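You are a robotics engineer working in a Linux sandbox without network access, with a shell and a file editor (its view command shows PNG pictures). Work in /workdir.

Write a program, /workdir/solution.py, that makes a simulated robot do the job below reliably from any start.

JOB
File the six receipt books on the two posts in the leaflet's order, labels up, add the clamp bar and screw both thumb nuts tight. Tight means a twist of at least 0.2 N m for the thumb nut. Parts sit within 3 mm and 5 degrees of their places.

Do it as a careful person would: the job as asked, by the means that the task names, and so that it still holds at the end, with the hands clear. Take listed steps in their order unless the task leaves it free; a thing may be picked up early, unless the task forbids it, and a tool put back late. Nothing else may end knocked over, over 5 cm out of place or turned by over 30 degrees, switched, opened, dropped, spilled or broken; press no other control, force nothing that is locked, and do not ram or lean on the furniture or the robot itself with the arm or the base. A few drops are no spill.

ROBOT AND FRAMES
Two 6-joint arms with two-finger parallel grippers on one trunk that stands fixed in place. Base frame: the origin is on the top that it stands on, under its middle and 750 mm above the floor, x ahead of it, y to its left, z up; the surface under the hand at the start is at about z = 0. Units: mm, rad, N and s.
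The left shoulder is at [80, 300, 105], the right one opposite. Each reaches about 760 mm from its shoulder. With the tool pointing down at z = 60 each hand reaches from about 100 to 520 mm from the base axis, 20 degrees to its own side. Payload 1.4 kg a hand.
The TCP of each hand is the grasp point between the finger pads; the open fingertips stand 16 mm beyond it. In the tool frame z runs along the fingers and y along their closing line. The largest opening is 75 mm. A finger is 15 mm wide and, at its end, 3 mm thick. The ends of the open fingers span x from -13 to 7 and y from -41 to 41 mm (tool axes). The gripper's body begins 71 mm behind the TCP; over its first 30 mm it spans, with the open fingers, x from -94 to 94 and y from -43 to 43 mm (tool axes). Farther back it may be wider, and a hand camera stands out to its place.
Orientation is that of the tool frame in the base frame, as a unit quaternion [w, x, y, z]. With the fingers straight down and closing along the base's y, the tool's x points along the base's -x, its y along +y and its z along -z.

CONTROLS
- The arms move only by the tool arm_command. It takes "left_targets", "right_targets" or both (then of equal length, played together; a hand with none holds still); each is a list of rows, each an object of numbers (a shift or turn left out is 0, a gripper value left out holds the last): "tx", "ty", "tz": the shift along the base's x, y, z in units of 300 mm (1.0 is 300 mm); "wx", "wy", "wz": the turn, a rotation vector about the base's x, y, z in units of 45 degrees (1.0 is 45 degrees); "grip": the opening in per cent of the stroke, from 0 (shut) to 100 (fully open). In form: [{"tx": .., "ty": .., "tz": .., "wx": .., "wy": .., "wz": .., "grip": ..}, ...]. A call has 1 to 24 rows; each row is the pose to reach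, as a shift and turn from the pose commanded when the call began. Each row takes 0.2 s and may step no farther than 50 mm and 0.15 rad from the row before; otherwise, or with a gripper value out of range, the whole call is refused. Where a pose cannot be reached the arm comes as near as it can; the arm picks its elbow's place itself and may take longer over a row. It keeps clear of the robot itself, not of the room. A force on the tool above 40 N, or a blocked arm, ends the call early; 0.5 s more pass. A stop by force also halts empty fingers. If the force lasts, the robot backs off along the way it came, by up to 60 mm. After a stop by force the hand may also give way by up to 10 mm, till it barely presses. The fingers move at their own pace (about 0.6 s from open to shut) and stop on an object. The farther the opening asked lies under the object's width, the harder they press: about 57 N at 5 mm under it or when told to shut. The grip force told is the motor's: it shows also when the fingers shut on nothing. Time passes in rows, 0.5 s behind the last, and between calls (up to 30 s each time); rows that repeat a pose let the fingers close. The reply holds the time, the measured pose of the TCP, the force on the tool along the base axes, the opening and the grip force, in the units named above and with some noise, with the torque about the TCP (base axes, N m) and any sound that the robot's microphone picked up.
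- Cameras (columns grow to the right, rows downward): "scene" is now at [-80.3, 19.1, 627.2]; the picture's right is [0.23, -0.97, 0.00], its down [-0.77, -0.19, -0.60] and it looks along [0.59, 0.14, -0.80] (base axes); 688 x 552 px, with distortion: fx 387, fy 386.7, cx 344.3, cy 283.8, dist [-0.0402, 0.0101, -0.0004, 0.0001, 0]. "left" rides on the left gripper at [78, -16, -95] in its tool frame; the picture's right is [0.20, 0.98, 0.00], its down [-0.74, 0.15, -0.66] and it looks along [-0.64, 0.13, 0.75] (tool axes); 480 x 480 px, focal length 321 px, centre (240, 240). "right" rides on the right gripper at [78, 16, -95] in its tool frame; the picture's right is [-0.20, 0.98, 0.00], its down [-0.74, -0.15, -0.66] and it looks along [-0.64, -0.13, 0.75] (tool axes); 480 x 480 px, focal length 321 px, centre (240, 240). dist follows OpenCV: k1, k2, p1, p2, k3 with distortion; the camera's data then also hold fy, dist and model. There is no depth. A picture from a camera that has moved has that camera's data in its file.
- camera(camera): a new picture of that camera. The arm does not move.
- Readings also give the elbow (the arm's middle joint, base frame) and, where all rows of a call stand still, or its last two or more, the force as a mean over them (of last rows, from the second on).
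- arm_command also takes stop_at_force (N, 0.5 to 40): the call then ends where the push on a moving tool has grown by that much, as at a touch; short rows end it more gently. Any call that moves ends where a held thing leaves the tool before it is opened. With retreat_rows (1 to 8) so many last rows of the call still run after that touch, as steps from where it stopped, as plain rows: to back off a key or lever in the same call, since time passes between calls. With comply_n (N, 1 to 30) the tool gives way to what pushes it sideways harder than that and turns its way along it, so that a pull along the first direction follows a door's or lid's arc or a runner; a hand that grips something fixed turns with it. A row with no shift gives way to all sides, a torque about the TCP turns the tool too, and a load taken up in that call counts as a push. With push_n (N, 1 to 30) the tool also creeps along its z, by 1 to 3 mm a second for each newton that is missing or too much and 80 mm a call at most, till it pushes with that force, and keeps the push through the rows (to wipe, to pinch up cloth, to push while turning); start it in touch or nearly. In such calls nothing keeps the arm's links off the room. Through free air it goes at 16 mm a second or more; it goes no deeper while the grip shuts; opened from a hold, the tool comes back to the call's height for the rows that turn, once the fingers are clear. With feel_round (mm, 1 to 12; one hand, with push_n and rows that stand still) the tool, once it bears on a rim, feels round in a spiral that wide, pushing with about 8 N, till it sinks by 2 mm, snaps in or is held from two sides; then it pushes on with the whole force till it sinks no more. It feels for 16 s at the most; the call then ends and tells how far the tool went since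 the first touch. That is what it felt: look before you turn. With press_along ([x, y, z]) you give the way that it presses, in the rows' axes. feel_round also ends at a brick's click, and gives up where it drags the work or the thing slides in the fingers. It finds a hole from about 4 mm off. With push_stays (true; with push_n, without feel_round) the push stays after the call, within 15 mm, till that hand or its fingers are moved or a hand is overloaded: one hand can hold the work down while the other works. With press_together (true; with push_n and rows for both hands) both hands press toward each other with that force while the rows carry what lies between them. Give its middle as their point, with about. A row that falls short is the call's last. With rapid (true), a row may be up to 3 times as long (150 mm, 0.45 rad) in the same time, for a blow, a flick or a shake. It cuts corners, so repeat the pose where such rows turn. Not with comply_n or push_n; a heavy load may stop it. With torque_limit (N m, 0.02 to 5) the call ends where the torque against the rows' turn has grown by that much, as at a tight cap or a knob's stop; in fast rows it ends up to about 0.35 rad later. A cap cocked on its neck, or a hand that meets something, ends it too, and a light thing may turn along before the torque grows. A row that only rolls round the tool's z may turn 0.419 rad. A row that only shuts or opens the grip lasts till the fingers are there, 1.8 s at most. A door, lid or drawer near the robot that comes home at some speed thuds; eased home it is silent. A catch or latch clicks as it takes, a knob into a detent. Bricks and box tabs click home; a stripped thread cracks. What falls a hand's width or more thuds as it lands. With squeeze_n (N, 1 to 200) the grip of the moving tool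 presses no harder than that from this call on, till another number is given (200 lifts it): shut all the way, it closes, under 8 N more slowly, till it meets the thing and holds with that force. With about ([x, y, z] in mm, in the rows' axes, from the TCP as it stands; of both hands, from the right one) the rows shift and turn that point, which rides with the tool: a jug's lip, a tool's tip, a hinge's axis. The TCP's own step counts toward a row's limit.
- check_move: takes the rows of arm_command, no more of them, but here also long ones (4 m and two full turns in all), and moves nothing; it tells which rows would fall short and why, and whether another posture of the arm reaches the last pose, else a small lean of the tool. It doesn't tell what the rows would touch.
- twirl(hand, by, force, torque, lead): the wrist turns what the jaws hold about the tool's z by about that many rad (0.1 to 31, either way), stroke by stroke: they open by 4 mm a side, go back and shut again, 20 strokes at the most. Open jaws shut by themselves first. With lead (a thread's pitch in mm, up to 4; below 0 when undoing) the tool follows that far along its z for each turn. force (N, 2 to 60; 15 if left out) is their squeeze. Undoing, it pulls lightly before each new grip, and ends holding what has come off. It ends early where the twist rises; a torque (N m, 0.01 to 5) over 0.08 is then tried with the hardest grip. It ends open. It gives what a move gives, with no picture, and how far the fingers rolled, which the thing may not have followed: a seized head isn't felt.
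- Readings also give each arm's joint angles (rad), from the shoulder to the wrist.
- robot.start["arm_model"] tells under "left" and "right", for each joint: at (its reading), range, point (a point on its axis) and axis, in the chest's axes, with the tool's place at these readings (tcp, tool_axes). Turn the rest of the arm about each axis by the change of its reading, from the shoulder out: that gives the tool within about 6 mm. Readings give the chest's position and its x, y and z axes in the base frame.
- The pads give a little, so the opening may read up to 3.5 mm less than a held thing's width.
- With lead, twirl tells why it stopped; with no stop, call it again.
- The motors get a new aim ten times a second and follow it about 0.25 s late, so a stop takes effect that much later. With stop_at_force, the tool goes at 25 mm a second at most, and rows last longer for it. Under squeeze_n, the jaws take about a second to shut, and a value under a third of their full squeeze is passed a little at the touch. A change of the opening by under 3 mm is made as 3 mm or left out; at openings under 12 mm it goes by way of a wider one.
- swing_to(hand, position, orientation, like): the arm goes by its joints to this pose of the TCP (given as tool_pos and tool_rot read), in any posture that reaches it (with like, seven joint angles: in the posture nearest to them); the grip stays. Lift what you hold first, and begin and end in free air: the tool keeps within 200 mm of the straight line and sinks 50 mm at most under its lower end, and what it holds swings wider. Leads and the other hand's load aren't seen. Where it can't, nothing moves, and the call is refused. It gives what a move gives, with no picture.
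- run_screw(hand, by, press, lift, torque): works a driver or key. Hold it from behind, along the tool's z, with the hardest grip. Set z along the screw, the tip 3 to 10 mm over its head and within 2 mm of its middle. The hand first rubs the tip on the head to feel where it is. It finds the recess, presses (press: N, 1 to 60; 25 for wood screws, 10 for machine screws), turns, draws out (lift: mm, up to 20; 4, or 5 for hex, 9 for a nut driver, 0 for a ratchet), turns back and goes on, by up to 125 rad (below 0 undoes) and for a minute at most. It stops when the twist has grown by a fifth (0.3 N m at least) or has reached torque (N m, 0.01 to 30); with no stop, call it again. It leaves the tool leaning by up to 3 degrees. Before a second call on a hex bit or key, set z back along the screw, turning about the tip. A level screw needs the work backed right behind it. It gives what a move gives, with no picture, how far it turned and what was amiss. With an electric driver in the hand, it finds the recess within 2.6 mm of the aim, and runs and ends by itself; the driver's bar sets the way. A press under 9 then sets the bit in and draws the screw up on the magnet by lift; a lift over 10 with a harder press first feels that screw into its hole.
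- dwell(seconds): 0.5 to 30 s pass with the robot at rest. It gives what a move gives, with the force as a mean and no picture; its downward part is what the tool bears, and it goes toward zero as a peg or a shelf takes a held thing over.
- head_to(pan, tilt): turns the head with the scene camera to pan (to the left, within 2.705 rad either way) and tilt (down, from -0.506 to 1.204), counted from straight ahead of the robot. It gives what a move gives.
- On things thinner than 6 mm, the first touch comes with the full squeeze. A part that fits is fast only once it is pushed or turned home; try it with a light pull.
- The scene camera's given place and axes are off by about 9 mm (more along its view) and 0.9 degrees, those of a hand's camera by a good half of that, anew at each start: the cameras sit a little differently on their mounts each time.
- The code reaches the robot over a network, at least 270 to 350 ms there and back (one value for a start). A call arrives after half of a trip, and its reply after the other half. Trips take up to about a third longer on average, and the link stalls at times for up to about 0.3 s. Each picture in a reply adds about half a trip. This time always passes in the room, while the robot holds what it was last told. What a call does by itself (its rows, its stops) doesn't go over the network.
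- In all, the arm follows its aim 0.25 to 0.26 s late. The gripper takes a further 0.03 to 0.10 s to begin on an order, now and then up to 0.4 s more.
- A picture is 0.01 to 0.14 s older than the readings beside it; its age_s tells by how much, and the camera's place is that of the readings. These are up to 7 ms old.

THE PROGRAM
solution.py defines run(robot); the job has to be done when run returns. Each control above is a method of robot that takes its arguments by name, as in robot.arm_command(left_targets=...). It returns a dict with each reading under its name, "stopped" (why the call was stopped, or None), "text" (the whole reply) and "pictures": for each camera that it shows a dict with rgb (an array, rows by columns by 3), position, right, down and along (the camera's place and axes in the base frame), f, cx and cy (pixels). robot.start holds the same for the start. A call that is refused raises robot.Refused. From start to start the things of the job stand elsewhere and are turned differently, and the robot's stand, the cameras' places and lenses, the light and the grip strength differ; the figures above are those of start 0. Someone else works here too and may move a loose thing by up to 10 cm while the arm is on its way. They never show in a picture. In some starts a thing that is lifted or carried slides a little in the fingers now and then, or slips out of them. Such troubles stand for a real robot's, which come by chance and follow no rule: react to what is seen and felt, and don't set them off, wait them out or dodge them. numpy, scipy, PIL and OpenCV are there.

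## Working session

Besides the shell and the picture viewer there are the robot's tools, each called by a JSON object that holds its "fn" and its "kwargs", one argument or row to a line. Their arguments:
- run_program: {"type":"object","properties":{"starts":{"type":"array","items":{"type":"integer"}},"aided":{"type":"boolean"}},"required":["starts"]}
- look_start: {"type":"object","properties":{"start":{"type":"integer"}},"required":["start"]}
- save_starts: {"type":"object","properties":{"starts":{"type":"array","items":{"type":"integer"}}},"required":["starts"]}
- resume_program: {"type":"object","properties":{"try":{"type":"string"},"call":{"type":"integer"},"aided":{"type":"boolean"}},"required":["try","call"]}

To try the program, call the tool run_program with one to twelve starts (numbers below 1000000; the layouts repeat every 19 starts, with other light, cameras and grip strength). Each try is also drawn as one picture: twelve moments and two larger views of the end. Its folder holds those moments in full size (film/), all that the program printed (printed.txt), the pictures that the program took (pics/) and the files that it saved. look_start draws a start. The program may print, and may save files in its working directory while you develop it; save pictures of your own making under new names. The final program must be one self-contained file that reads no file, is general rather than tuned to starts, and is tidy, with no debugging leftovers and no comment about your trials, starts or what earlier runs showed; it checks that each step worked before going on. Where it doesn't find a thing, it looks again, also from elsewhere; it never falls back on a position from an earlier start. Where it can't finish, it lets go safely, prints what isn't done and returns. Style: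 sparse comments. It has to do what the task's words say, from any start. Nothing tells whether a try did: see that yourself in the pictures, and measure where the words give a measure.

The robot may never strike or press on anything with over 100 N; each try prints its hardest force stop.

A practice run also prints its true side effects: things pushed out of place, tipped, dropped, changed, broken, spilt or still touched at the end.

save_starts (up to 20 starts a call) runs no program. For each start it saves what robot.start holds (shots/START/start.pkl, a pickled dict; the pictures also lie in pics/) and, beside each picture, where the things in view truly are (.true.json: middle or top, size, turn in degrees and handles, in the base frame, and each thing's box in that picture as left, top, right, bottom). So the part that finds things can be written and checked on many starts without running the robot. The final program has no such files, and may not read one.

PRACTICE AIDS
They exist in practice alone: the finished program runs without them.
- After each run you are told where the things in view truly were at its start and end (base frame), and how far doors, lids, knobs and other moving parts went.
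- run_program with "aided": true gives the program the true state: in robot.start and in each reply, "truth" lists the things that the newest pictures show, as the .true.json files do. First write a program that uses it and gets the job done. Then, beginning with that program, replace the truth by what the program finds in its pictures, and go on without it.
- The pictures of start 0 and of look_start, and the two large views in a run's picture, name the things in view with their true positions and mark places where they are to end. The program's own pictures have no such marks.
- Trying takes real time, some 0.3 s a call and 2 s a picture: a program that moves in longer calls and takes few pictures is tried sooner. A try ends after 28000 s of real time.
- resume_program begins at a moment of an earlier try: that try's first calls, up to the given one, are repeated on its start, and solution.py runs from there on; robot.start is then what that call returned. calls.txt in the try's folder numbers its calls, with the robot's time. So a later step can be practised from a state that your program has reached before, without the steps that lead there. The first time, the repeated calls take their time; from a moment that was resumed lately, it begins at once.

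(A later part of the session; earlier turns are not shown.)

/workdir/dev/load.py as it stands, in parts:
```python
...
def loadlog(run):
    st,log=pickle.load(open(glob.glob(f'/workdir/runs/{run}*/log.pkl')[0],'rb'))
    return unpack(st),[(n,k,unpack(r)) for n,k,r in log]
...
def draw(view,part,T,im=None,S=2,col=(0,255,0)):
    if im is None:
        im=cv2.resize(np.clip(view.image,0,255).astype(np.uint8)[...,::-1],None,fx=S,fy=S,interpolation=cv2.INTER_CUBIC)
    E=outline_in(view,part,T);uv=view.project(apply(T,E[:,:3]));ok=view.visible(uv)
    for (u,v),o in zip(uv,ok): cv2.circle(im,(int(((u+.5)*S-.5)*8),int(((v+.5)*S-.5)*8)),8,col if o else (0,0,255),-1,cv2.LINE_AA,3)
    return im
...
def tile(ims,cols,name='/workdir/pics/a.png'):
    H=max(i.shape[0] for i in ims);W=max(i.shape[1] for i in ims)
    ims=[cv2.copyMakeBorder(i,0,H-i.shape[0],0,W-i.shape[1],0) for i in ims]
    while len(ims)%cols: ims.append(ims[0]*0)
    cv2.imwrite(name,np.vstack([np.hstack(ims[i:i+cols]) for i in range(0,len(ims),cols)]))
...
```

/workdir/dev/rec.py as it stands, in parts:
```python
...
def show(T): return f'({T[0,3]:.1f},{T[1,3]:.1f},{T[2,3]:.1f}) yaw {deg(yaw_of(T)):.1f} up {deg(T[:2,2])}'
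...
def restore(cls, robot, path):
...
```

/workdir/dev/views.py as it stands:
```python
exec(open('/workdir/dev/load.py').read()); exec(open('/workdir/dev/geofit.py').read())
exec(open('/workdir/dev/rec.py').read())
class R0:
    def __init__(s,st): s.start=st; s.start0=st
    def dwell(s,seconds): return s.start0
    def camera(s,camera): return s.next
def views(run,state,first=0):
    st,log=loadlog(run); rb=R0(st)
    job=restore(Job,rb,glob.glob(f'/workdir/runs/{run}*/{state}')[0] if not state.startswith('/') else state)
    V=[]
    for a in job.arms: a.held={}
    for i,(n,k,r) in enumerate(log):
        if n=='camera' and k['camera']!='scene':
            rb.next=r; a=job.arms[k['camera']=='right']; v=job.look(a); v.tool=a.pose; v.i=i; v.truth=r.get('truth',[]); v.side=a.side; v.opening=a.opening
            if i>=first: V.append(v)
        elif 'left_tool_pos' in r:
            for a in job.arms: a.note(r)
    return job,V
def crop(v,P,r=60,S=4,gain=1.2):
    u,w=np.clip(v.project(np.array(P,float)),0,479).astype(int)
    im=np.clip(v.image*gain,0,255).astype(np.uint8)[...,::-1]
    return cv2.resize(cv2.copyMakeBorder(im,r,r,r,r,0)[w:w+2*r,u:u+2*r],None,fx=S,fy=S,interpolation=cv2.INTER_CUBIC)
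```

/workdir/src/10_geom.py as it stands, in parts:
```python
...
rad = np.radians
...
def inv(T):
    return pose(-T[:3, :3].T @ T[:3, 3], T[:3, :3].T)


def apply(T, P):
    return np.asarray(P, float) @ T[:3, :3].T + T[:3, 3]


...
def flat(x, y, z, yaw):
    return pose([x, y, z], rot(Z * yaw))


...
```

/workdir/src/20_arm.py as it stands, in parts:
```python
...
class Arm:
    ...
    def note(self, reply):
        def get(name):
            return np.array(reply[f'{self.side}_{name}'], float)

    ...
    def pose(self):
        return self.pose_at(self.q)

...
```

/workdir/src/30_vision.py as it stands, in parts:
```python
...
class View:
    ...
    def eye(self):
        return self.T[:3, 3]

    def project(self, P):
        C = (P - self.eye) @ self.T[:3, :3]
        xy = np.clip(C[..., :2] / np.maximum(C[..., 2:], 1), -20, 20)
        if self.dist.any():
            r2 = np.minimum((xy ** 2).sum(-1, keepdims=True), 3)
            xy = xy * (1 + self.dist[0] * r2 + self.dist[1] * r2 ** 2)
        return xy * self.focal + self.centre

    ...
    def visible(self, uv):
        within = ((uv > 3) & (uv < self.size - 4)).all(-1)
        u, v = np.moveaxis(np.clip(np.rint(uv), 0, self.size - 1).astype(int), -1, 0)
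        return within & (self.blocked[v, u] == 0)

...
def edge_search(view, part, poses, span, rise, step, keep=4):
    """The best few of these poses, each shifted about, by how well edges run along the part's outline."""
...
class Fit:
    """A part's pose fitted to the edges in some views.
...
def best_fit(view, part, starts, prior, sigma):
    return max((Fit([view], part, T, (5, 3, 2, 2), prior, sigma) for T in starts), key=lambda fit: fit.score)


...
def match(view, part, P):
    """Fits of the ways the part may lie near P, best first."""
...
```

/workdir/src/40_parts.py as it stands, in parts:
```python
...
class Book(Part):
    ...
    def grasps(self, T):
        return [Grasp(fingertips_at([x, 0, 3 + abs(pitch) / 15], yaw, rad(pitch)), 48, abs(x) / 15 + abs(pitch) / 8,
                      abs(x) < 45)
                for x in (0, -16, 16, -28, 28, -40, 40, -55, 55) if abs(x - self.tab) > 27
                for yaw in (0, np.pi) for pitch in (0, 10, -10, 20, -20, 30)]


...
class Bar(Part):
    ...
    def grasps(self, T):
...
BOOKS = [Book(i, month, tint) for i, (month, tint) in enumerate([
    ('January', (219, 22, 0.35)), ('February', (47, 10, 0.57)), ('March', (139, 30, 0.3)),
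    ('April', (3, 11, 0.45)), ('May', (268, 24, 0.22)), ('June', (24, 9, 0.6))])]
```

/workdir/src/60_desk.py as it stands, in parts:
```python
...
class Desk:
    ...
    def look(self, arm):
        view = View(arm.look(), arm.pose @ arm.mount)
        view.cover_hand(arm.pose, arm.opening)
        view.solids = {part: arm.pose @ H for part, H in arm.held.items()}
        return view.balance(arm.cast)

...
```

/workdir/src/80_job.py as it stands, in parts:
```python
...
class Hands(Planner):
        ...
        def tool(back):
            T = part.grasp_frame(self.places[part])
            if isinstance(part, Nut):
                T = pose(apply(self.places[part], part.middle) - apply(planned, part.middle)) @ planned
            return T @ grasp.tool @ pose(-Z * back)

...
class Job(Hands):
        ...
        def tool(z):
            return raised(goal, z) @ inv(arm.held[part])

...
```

View /workdir/pics/a.png

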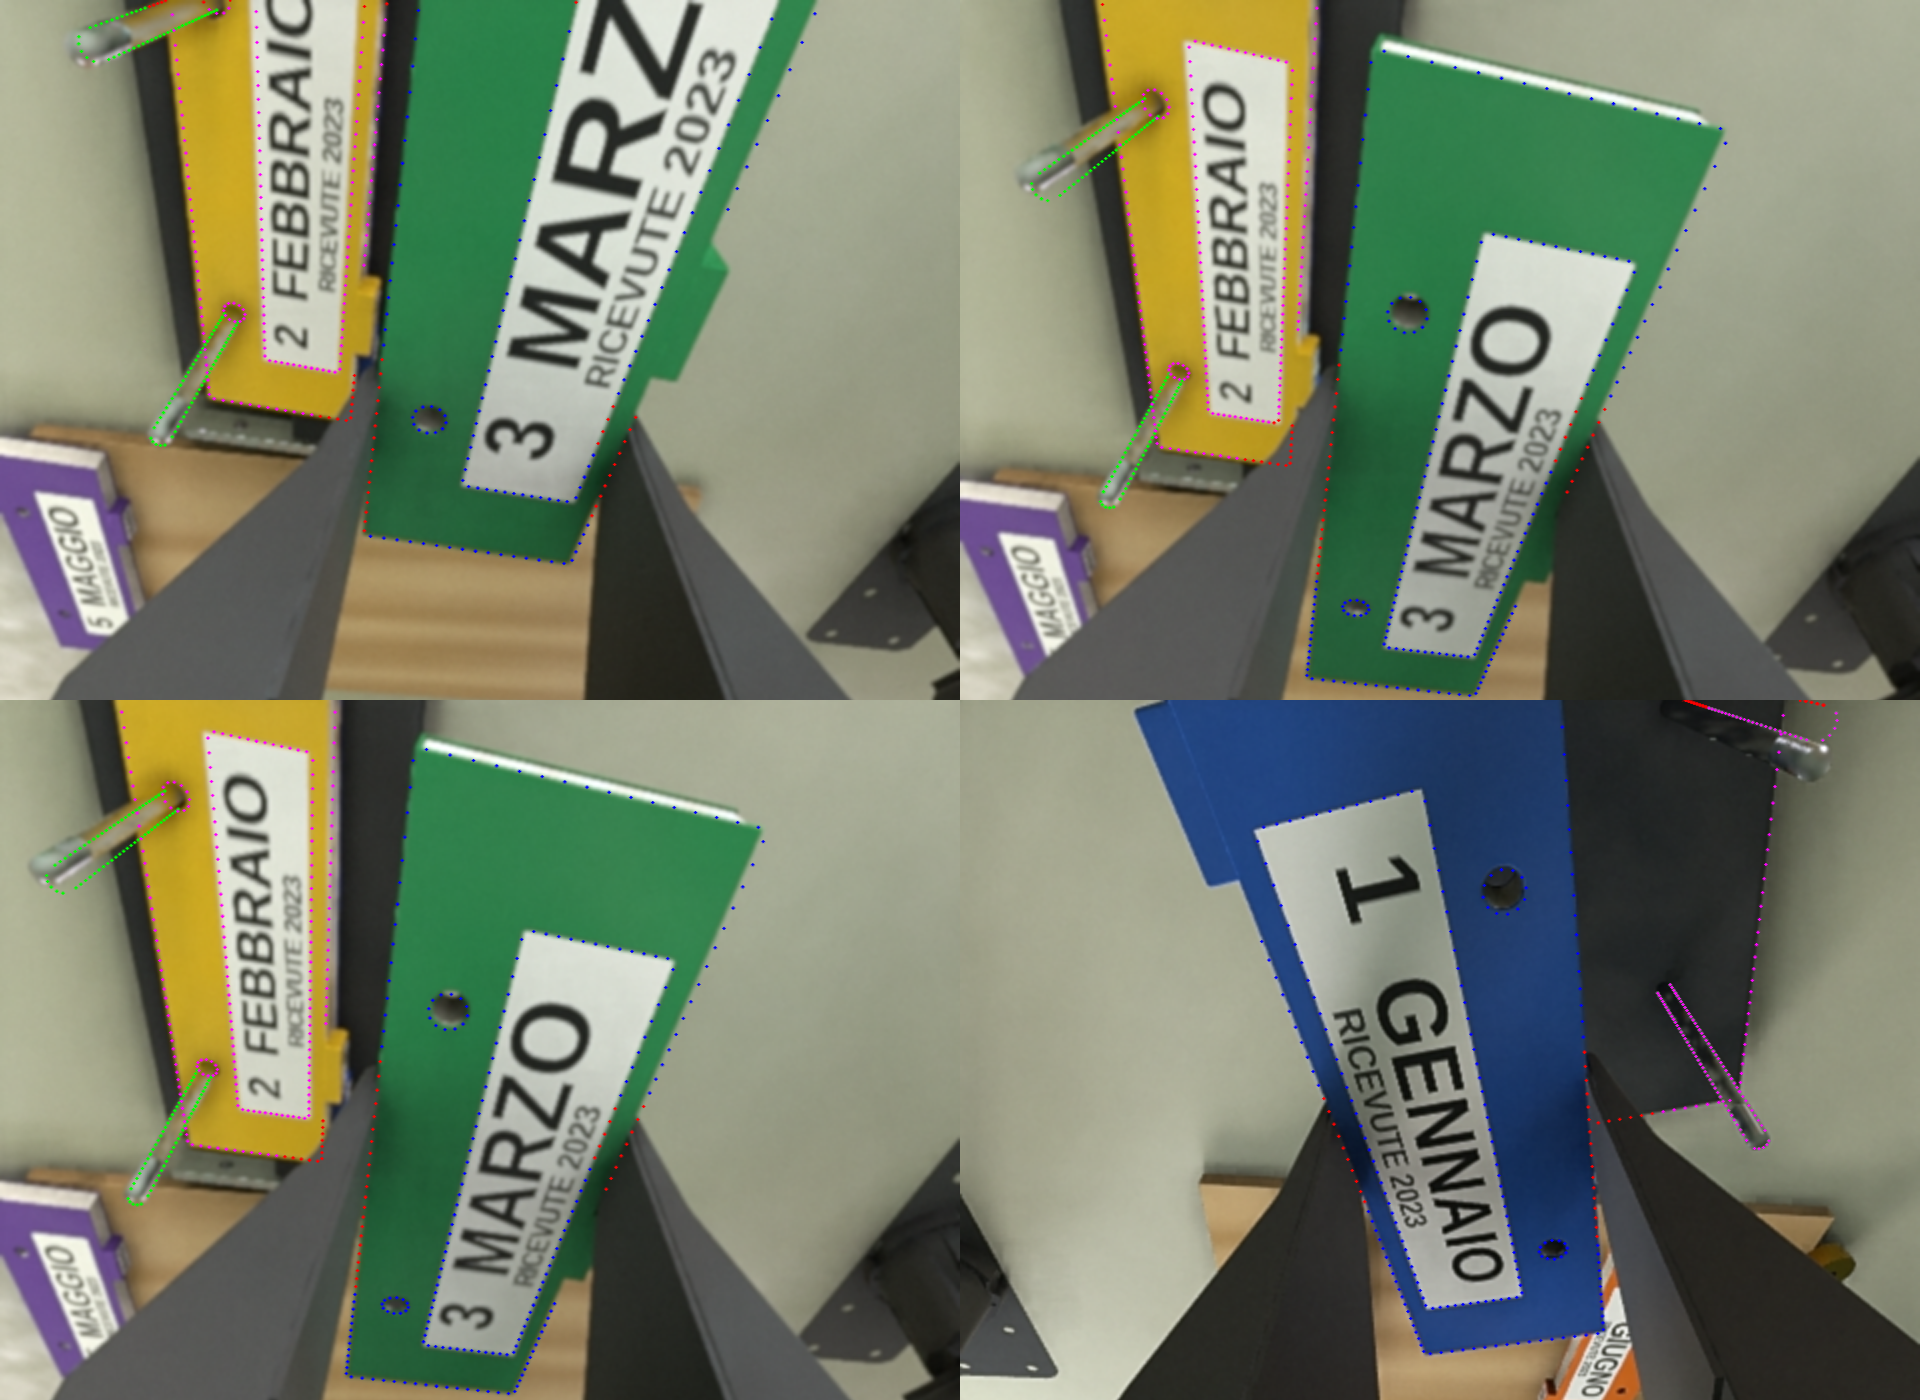

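```bash
cd /workdir; awk '$1>150' runs/025_start201/debug.txt | grep "peck\|FAILED\|posts\|base " | cut -c1-125 | sed 's/  */ /g' | sed -n '1,100p'
```

```text
 154 334.2 base February book 0.84 163 [ 0.1 -0.5 2.1 0.1 -0.1 -0.1] [0.35 0.69 0.76]
 154 334.2 posts 0.76 109 [-1. 0. -0.5 -0. -0. -0.6]
 158 349.5 peck [0. 0.] [ 0.88 -1.98] [-2.74 -2.28] [-0.4 -1.1 0.1] [0.1 1. 1.9]
 159 354.9 peck [1.5 0.5] [-0.35 0.08] [-2.49 -1.93] [-0.4 -1. -0.2] [-0.9 0. 0.8]
 160 360.4 peck [1.5 0.5] [0.92 0.43] [-2.72 -2.05] [-0.5 -0.9 -0.2] [2. 0.2 1. ]
 161 365.9 peck [2. 0.5] [0.96 1.52] [-2. -1.45] [-0.4 -0.7 -0.2] [-1.4 -0.3 1.2]
 162 371.4 peck [ 2.5 -0.5] [ 2.32 -0.64] [-3.09 -2.53] [-0.4 -0.7 -0. ] [-0.6 0.6 1.9]
 169 381.3 base February book 0.87 166 [ 1.8 1. 1.4 -0.1 -0.6 0.5] [0.23 0.33 0.52]
 169 381.3 posts 0.84 114 [-0.5 -0.6 -0.2 0.1 0. -0.3]
 173 396.4 peck [-2.5 0. ] [-6.6 3.96] [-1.11 -0.89] [-0.2 -0.1 -0.9] [-2.7 1.3 3.4]
 174 401.8 peck [-0.5 0. ] [-4.67 4.79] [-0.82 -0.82] [ 0. 0.8 -0.9] [-3.4 0.2 3.9]
 175 407.3 peck [-0.5 0. ] [-3.7 4.94] [-0.94 -1.28] [ 0.3 1.2 -1.2] [-1.1 1.1 5.6]
 176 412.8 peck [-0.5 0. ] [-3.53 4.5 ] [-0.84 -1.38] [ 0.5 1.9 -1.4] [-3.8 0.6 3.7]
 177 418.2 peck [-0.5 0. ] [-3.08 4.23] [-0.74 -1.28] [ 0.5 2.2 -1.6] [-6.1 0.7 2.8]
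 184 428.1 base February book 0.8 191 [ 1.1 0.2 0.5 -1. -1.3 0.1] [0.22 0.11 0.48]
 184 428.1 posts 0.42 126 [-0. -0.8 -0.2 0.1 0. -0.4]
 186 436.8 peck [-2. 0.] [-1.82 -1.96] [-1.07 -0.37] [-0.5 -1. 0. ] [ 1.3 -0.2 3.1]
 187 442.3 peck [0. 0.] [-0.39 -0.91] [-1.38 -0.48] [-0.7 -1. -0.2] [-1. 0. 1.2]
 188 447.8 peck [0. 1.] [-0.94 0.76] [-0.49 0.64] [-0.9 -1.3 -0.1] [-2.4 0.6 2.6]
 189 453.3 peck [0.5 1. ] [ 0.19 -0.62] [-2.41 -1.17] [-0.9 -1.2 -0.2] [-0.8 -0.5 1.6]
 190 458.8 peck [0.5 2. ] [-0.54 2.76] [-0.48 0.74] [-0.9 -1. -0.2] [-2.1 0.9 1.7]
 197 468.6 base February book 0.78 184 [-0.2 0.4 0.4 -0.9 -1.3 0.4] [0.25 0.14 0.54]
 197 468.6 posts 0.42 126 [-0. -0.3 -0.5 0.1 0. -0.7]
 200 480.6 peck [3.5 0. ] [ 4.01 -1.32] [0.32 0.48] [-0.2 -1.1 -0. ] [0.5 0.8 3.5]
 201 486.1 peck [-1. 0.] [-0.69 -0.51] [-0.34 0.29] [-0.5 -0.9 -0.1] [-2. 0.1 0.3]
 202 491.5 peck [-1. 1.] [-2.37 0.43] [0.26 1.12] [-0.7 -0.9 -0.1] [ 0.3 -0.4 2.6]
 203 497.0 peck [-0.5 -3. ] [-0.26 -3.31] [-1.42 -0.54] [-0.7 -0.6 0.2] [0.9 0.6 2.3]
 204 502.5 peck [0. 2.] [-0.16 1.04] [-0.3 0.56] [-0.7 -1.1 0. ] [ 0.4 -0.4 1.7]
 208 505.9 FAILED March book it does not go onto the posts
 232 555.1 base February book 0.86 200 [ 0.1 1.9 0.4 -0.6 -0.8 0.8] [0.24 0.21 0.48]
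 232 555.1 posts 0.56 126 [-0.2 -0.1 -0.5 -0. -0. -1. ]
 236 570.1 peck [0. 0.] [-0.11 0.37] [0.15 0.54] [-0.3 -0.9 -0.1] [-0.2 1.7 4. ]
 237 575.6 peck [-1. 0.] [-1.48 -1.22] [-0.3 0.21] [-0.4 -1. -0.1] [-1.7 1. 3.2]
 238 581.1 peck [-0.5 0.5] [-1.22 -0.16] [-0.26 0.47] [-0.6 -1. -0.2] [-0.2 -0.3 2.8]
 239 586.6 peck [0. 0.5] [-0.1 -0.41] [-0.41 0.21] [-0.5 -0.9 -0.2] [-0.5 0.6 2.7]
 240 592.0 peck [-0.5 1.5] [-1.77 3.11] [0.71 1.45] [-0.6 -0.6 -0.1] [-0.2 -0.2 2.3]
 247 601.2 base February book 0.86 205 [ 0.6 1. 0.3 -0.6 -0.9 1.2] [0.24 0.22 0.48]
 247 601.2 posts 0.51 126 [-0.2 -0.2 -0.4 0. 0. -0.9]
 251 616.5 peck [2.5 0. ] [ 3.33 -2.72] [0.25 1.1 ] [-0.7 -1.4 -0. ] [-0.2 -0.4 3.1]
 252 621.9 peck [-1. 0.5] [-0.35 0.14] [0.23 1.1 ] [-0.7 -1.4 0.1] [-0.7 0.7 2.9]
 253 627.4 peck [-2. 0.] [-1.76 -0.23] [-0.27 0.6 ] [-0.7 -1.4 0.1] [-1.3 0.1 1.2]
 254 632.9 peck [0.5 1. ] [0.39 0.31] [-0.22 0.75] [-0.8 -1.5 0.1] [0.3 0.8 2.4]
 255 638.4 peck [-1.5 -2.5] [-1.06 -2.89] [-1.78 -0.88] [-0.7 -1.1 0.4] [ 0.9 -0.3 2.3]
 262 647.6 base February book 0.86 205 [-0. -0.5 0.7 -0.6 -0.9 0.7] [0.23 0.21 0.47]
 262 647.6 posts 0.51 126 [-0.3 -0.4 -0.4 0. 0. -0.8]
 265 659.6 peck [3.5 0.5] [ 3.37 -0.63] [0.02 0.57] [-0.4 -1.2 -0.1] [-0.1 -0.4 2.5]
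 266 665.1 peck [-0.5 1.5] [0.25 1.36] [-0.5 0.07] [-0.5 -1.2 -0.1] [-0.3 0.9 3.2]
 267 670.7 peck [-2.5 0.5] [-1.49 0.6 ] [-0.6 0.2] [-0.6 -1.3 0.1] [ 2.8 -1. 4. ]
 268 676.2 peck [-0.5 -2. ] [-0.83 -2.97] [-1.09 -0.39] [-0.5 -1.1 0.1] [-0.4 0.4 2.4]
 269 681.6 peck [-0.5 2.5] [-1.4 1.9] [-0.75 -0.07] [-0.5 -1.2 -0.2] [ 1.3 -0.7 3.2]
 276 690.8 base February book 0.87 205 [ 0.2 0.5 0.5 -0.5 -0.8 0.9] [0.23 0.21 0.47]
 276 690.8 posts 0.48 126 [-0.3 -0.1 -0.4 -0. -0. -0.9]
 280 706.1 peck [3.5 0.5] [ 3.92 -0.29] [-0.09 0.43] [-0.4 -1. -0.1] [ 1.2 -0.5 3.3]
 281 711.6 peck [ 0. -0.5] [ 0.43 -2. ] [-1.04 -0.6 ] [-0.4 -1. 0.1] [-2.3 0.4 1.8]
 282 717.0 peck [0. 2.] [-1. 0.81] [-0.76 -0. ] [-0.6 -1. -0.3] [1.4 0. 2.9]
 283 722.5 peck [-3.5 -0.5] [-4.19 0.27] [-0.53 0.26] [-0.6 -0.9 -0.2] [ 2.7 -0.3 4.9]
 284 728.0 peck [1. 2.5] [0.68 2.36] [-0.12 0.53] [-0.5 -1. -0.2] [ 3.3 -1.1 4.7]
 288 731.5 FAILED March book it does not go onto the posts
 312 781.3 base February book 0.87 204 [ 0.5 -0.1 0.3 -0.6 -0.9 0.9] [0.22 0.2 0.46]
 312 781.3 posts 0.52 126 [-0.3 -0.3 -0.3 0. 0. -0.8]
 314 789.9 peck [0. 0.] [ 0.27 -1.9 ] [-1.3 -0.62] [-0.5 -1.2 0. ] [1.5 0. 3.5]
 315 795.4 peck [0.5 0.5] [ 0.09 -0.85] [-1.11 -0.1 ] [-0.8 -1.2 -0.1] [1.1 0.2 2.5]
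 316 800.8 peck [0.5 1. ] [0.37 1.3 ] [-0.37 0.53] [-0.7 -1.2 -0.1] [-1.9 0.5 1.9]
 317 806.3 peck [0.5 0.5] [-0.31 1.35] [-0.43 0.47] [-0.7 -1. -0.1] [-1. 0.5 3.3]
 318 811.8 peck [1.5 0. ] [ 2.08 -0.43] [-0.41 0.59] [-0.8 -1.2 -0.1] [-0.5 -0.2 3.3]
 325 821.1 base February book 0.86 204 [ 0. -0.1 0.2 -0.7 -0.8 0.7] [0.22 0.2 0.45]
 325 821.1 posts 0.55 126 [-0.3 -0.1 -0.4 -0. -0. -1. ]
 328 832.9 peck [-3. 0.] [-2.45 -0.73] [-0.26 0.57] [-0.6 -0.9 -0.1] [-2.1 -0.4 2.4]
 329 838.4 peck [-1. 0.5] [-1.25 -0.11] [-0.82 0.22] [-0.8 -0.9 -0.3] [ 1.5 -0.7 4.4]
 330 843.9 peck [-0.5 1. ] [-0.35 0.16] [-0.82 0.22] [-0.8 -0.9 -0. ] [-1.4 0.3 2.4]
 331 849.3 peck [-1. 2.] [-2.2 2.39] [-0.23 0.81] [-0.8 -0.9 -0. ] [0.7 1.3 3.5]
 332 854.8 peck [-0.5 -2.5] [-0.57 -2.54] [-1.36 -0.41] [-0.7 -0.9 0.3] [-1.2 0.7 2.3]
 339 864.2 base February book 0.87 205 [ 0.5 0.5 0.4 -0.6 -0.9 1. ] [0.23 0.2 0.46]
 339 864.2 posts 0.51 126 [-0.3 -0.4 -0.4 0. 0. -0.8]
 341 873.0 peck [3.5 0. ] [ 3.98 -1.81] [0.05 0.48] [-0.4 -1.4 0.2] [-0.9 1.1 2.2]
 342 878.4 peck [-0.5 1. ] [0.76 1.76] [-0.34 0.22] [-0.4 -0.8 0.3] [ 3.5 -1. 5. ]
 343 883.9 peck [-2. -0.5] [-2.81 0.97] [-0.5 0.08] [-0.4 -0.6 0.2] [-2. 1. 3.2]
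 344 889.4 peck [-0.5 -1.5] [-1.07 -3.06] [-1.22 -0.75] [-0.4 -0.9 0.3] [-1. 0.3 3.6]
 345 894.8 peck [1. 0.5] [0.53 0.42] [-0.49 0.18] [-0.5 -0.9 0. ] [-0.7 1.1 2.4]
 352 904.0 base February book 0.87 204 [-0. -0. 0.3 -0.5 -0.9 0.8] [0.23 0.2 0.47]
 352 904.0 posts 0.47 126 [-0.1 -0.2 -0.4 0. 0. -0.9]
 356 919.3 peck [4. 0.5] [4.7 0.71] [1.97 2.97] [-0.8 -0.9 0. ] [ 1.8 -2.4 6.6]
 357 924.8 peck [-3.5 -0.5] [-2.81 -1.9 ] [1.32 2.68] [-1. -1.2 -0.2] [-1.1 0.7 5. ]
 358 930.2 peck [-3.5 0.5] [-3.68 -0.23] [1.71 3.08] [-1. -1.2 0. ] [-0.5 0.7 6.1]
 359 935.7 peck [-3. 2.] [-3.97 1.91] [1.49 3.07] [-1.2 -1. -0.3] [-0.2 -1.2 6. ]
 360 941.2 peck [-2.5 2.5] [-3.69 2.35] [1.42 3.12] [-1.3 -0.8 -0.3] [0.4 0.5 5.2]
 364 944.6 FAILED March book it does not go onto the posts
 388 995.6 base February book 0.87 201 [ 0.2 0.6 0.3 -0.7 -0.8 1. ] [0.25 0.22 0.5 ]
 388 995.6 posts 0.53 126 [-0.4 -0.2 -0.3 0. -0. -0.9]
 392 1010.7 peck [0. 0.] [-0.09 -0.87] [-0.43 0.14] [-0.5 -1.1 -0.2] [-1. 1.5 1.8]
 393 1016.1 peck [-0.5 0.5] [-0.66 -0.27] [-0.69 0.21] [-0.7 -1.3 -0.2] [1.5 0.9 3.7]
 394 1021.6 peck [0. 1.] [-0.37 0.08] [-0.9 0.12] [-0.8 -1.2 0. ] [-0.3 0.3 3. ]
 395 1027.1 peck [0. 1.] [0.04 0.19] [-0.81 0.32] [-0.9 -1.1 0. ] [-0.2 -0.1 3.4]
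 396 1032.5 peck [0. 1.5] [-0.99 3.44] [-0.53 0.39] [-0.7 -0.6 0.2] [-0.5 -0.3 3.3]
 403 1041.8 base February book 0.87 204 [ 0.1 -0. 0.5 -0.6 -0.8 0.8] [0.23 0.21 0.47]
 403 1041.8 posts 0.51 126 [-0.3 -0.1 -0.4 -0. 0. -1. ]
 405 1050.5 peck [3. 0.] [ 3.14 -1.59] [-0.01 0.29] [-0.3 -1.2 0. ] [ 0.7 -0.7 4.1]
 406 1056.0 peck [-1.5 0. ] [-1.6 1.12] [-0.05 0.28] [-0.3 -0.9 -0.1] [ 1.9 -0.2 4.6]
 407 1061.5 peck [-1. -1.5] [-0.79 -1.7 ] [-0.28 0.05] [-0.3 -1.1 -0. ] [-0.2 1.4 4.1]
 408 1067.0 peck [1. 1.] [ 0.12 -0.61] [-0.59 0.05] [-0.5 -1.1 -0.3] [-1.9 0.2 0.6]
```

```bash
cd /workdir; cat > /tmp/v23.py <<'E'
exec(open('/workdir/dev/views.py').read())
ims=[]
job,V=views('025_start201','state_114.pkl',0)
B=flat(383.3,172,0,rad(-91))
for v in V:
    if v.i+1 in (56,60,63,87,91,105,154,169,184,232,312,388) or 49<v.i<114:
        tips=apply(B,[[-40,14,101],[40,14,101]])
        uv=v.project(tips)
        if v.visible(uv).all() and norm(tips[0]-v.eye)<260:
            print(v.i+1,v.side,v.eye,uv.ravel())
            im=cv2.resize(np.clip(v.image*1.1,0,255).astype(np.uint8)[...,::-1],None,fx=1,fy=1)
            cv2.putText(im,str(v.i+1),(200,460),0,1,(0,255,255),2); ims.append(im)
tile(ims[:12],4)
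E
python3 /tmp/v23.py
```

```text
66 left [438.68 275.99 187.79] [ 81.69  61.8  118.48 211.68]
71 left [366.49 275.29 175.38] [319.6  137.16 256.41 254.45]
75 left [368.23 274.47 196.32] [308.87  91.55 254.42 221.77]
90 left [345.5  100.93 221.63] [ 94.31 229.36  69.88  43.84]
100 left [395.55 101.37 222.32] [201.44 244.31 224.81  74.97]
102 left [396.03 101.2  232.82] [204.25 231.65 227.28  68.31]
105 left [340.43  99.15 220.95] [ 88.51 230.9   56.18  47.46]
110 left [400.94 101.   204.81] [205.46 268.03 237.18  91.03]
114 left [400.44  99.73 220.31] [209.47 247.95 237.74  81.09]
154 left [337.25 103.1  221.56] [ 80.85 216.23  43.43  21.64]
169 left [335.38 100.73 220.71] [ 83.03 216.13  43.61  25.24]
184 left [338.03 120.62 234.4 ] [ 77.4  226.69  58.84  31.11]
232 left [329.8   86.02 221.72] [ 75.28 246.87  37.6   84.88]
312 left [329.88  87.67 221.64] [ 72.5  242.72  35.68  77.04]
388 left [327.55  85.96 221.23] [ 70.73 247.02  32.66  84.45]
```

View /workdir/pics/a.png

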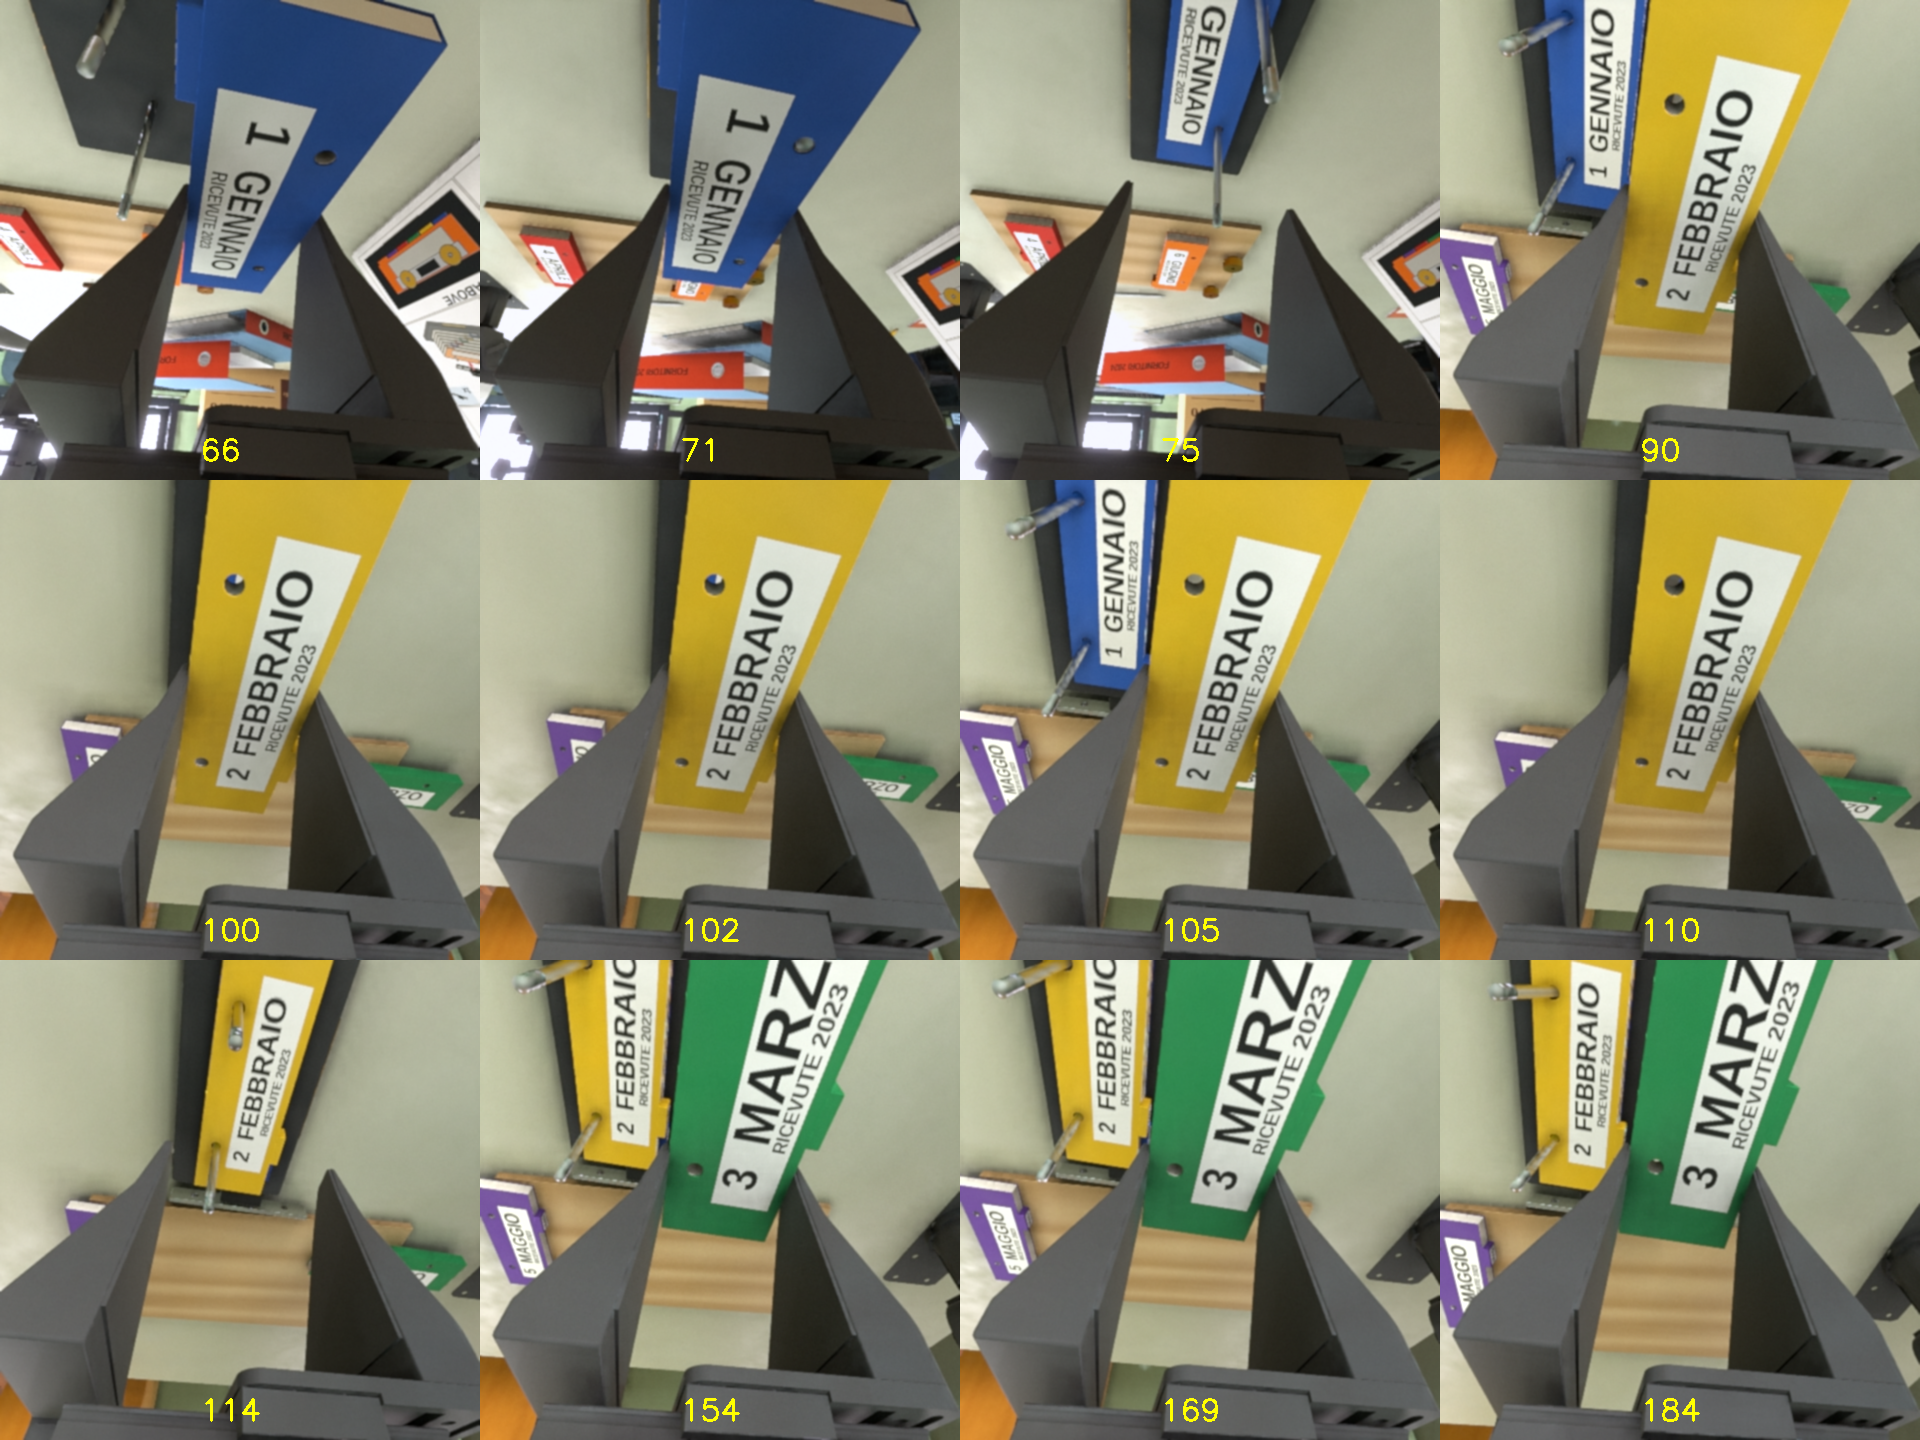

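```bash
cd /workdir; cat > /tmp/v24.py <<'E'
exec(open('/workdir/dev/views.py').read())
ims=[]
job,V=views('025_start201','state_114.pkl',0)
B0=flat(383.3,172,0,rad(-91))
for v in V:
    if v.i+1 in (90,105,114,154,169,184,197,232,312,388):
        book=BOOKS[0] if v.i<110 else BOOKS[1]
        held=BOOKS[1] if v.i<110 else BOOKS[2]
        g=max(((Fit([v],held,v.tool@G.held,(8,5,3,2,2),sigma=(8,8,8,6,6,6))) for G in held.grasps(np.eye(4)) if G.tool[2,2]<-0.999),key=lambda f:f.score)
        v.solids={held:g.T} if v.i!=113 else {}
        f=best_fit(v,book,edge_search(v,book,[B0@book.seats[0]],7,6,1.0),None,(15,15,15,3,3,3))
        B=f.T@inv(book.seats[0])
        print(v.i+1,round(f.score,2),show(B),'held',round(g.score,2),show(g.T))
        im=draw(v,job.base.posts,B,S=4); im=draw(v,book,f.T,im,S=4,col=(255,0,255))
        for x in (-40,40):
            u,w=(v.project(apply(B,[x,14,85]))*4).astype(int)
            c=cv2.copyMakeBorder(im,400,400,400,400,0)[w+400-160:w+400+160,u+400-190:u+400+190].copy()
            cv2.putText(c,str(v.i+1),(10,30),0,1,(0,255,255),2); ims.append(c)
tile(ims[0::2][:5]+ims[1::2][:5]+ims[0::2][5:]+ims[1::2][5:],5)
E
python3 /tmp/v24.py
```

```text
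90 0.79 (384.1,172.1,2.5) yaw -91.0 up [0.16 0.12] held 0.83 (328.7,174.2,112.9) yaw -91.1 up [ 0.21 -0.03]
105 0.69 (384.1,172.3,2.4) yaw -91.2 up [-0.    0.49] held 0.86 (324.9,173.5,112.9) yaw -92.0 up [ 0.23 -0.09]
114 0.88 (384.1,172.3,2.9) yaw -91.3 up [0.24 1.47] held 0.0 (384.7,157.2,111.2) yaw 88.1 up [ 0.   -0.45]
154 0.87 (384.4,172.7,1.2) yaw -91.6 up [-1.12  0.25] held 0.91 (320.4,138.9,112.1) yaw -91.4 up [ 0.45 -0.37]
169 0.87 (384.8,173.3,1.1) yaw -91.6 up [-1.15  0.16] held 0.89 (319.9,138.2,112.5) yaw -91.9 up [ 0.1  -0.07]
184 0.81 (385.7,172.7,0.2) yaw -91.7 up [-2.28  0.94] held 0.91 (319.9,138.2,113.3) yaw -91.9 up [-0.04  0.31]
197 0.78 (385.6,172.4,0.0) yaw -91.8 up [-2.28  0.86] held 0.9 (321.5,138.1,113.6) yaw -92.1 up [-0.47 -0.27]
232 0.86 (385.3,174.0,0.1) yaw -91.6 up [-1.28  0.57] held 0.89 (316.2,176.2,114.1) yaw -92.3 up [-0.38  0.54]
312 0.87 (385.5,174.1,0.2) yaw -91.6 up [-1.27  0.55] held 0.86 (315.7,177.4,115.3) yaw -92.4 up [-0.68  0.15]
388 0.87 (385.4,174.0,-0.0) yaw -91.5 up [-1.33  0.53] held 0.89 (314.3,176.6,113.7) yaw -92.1 up [-0.82  0.53]
```

View /workdir/pics/a.png

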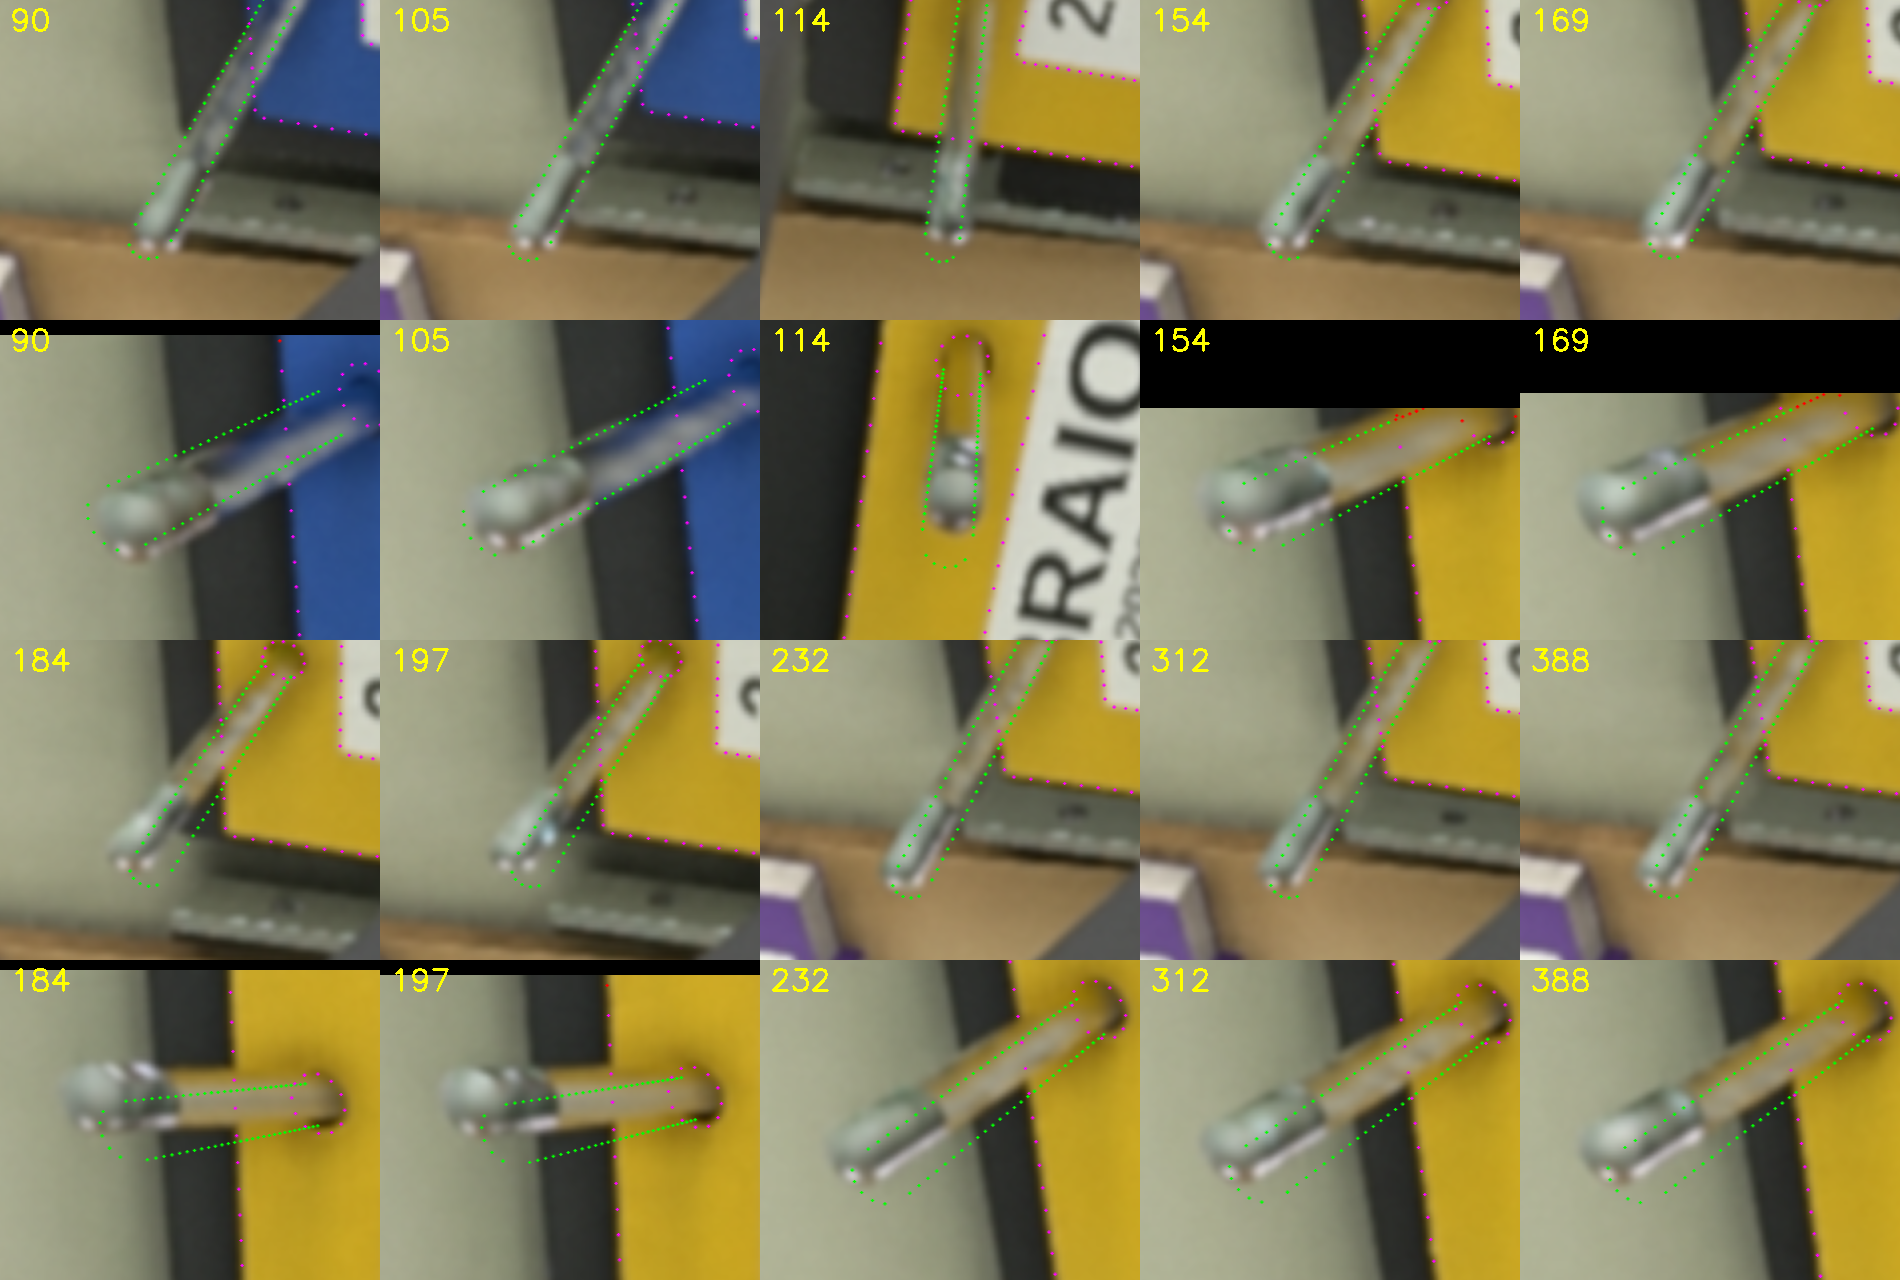

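```bash
cd /workdir; cat > dev/bench.py <<'E'
exec(open('/workdir/dev/views.py').read())
import os,sys
VERBOSE=False
def log(*a): pass
def collect(run):
    folder=glob.glob(f'/workdir/runs/{run}*')[0]
    lines=open(folder+'/debug.txt').read().split('\n')
    states=sorted(int(f.split('_')[-1][:-4]) for f in glob.glob(folder+'/state_*.pkl'))
    st,L=loadlog(run); rb=R0(st)
    job=restore(Job,rb,f'{folder}/state_{states[0]}.pkl')
    V={};tools={}
    for i,(n,k,r) in enumerate(L):
        if n=='camera' and k['camera']!='scene':
            rb.next=r; a=job.arms[k['camera']=='right']; a.held={}; pic=a.look()
            V[i+1]=dict(pic={**pic,'rgb':cv2.imencode('.png',pic['rgb'])[1]},T=a.pose@a.mount,tool=a.pose,opening=a.opening,cast=a.cast,side=a.side,truth=r.get('truth'))
        elif 'left_tool_pos' in r:
            for a in job.arms: a.note(r)
            tools[i+1]={a.side:a.pose for a in job.arms}
    out=[];pend=[];holds=[];plan=None;lastpeck=None;pecks=0
    for l in lines:
        m=re.match(r'\s*(\d+)\s+[\d.]+ (.*)',l)
        if not m: continue
        c,t=int(m[1]),m[2].strip()
        if t.endswith('direct') or t.endswith('RELAY'):
            name=t.split(' (')[0]; vec=re.findall(r'\[([^\]]*)\]',t); p,z=[np.array(x.split(),float) for x in vec[-2:]]
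            plan=(name,p,z);pend=[];holds=[];pecks=0
        elif t.startswith('hold') and plan:
            holds.append(c)
        elif t.startswith('shift'): pend.append(None)
        elif t.startswith('posts') and pend and pend[-1] is None: pend[-1]=(c,list(holds))
        elif t.startswith('peck'): lastpeck=c;pecks+=1
        elif t.startswith('seated') and float(t.split()[1])>0.5 and plan:
            s=max(x for x in states if x<c); S=pickle.load(open(f'{folder}/state_{s}.pkl','rb'))
            for item in pend:
                if item: out.append(dict(run=run,call=item[0],view=V[item[0]],holds=[V[h] for h in item[1]],plan=plan,filed=S['filed'],base=S['places']['base'],sunk=tools[lastpeck][V[item[0]]['side']],after=V[lastpeck+1],pecks=pecks,last=item is pend[-1]))
            pend=[]
    return out
if __name__=='__main__':
    D=[]
    for f in sorted(glob.glob('/workdir/runs/025*')): 
        D+=collect(os.path.basename(f)); print(f,len(D))
    pickle.dump(D,open('/tmp/bench.pkl','wb'))
E
python3 dev/bench.py
```

```text
/workdir/runs/025_start190 9
/workdir/runs/025_start191 18
/workdir/runs/025_start192 30
/workdir/runs/025_start193 44
/workdir/runs/025_start194 57
/workdir/runs/025_start196 65
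/workdir/runs/025_start197 74
/workdir/runs/025_start199 86
/workdir/runs/025_start201 89
/workdir/runs/025_start205 98
/workdir/runs/025_start206 98
/workdir/runs/025_start207 108
```

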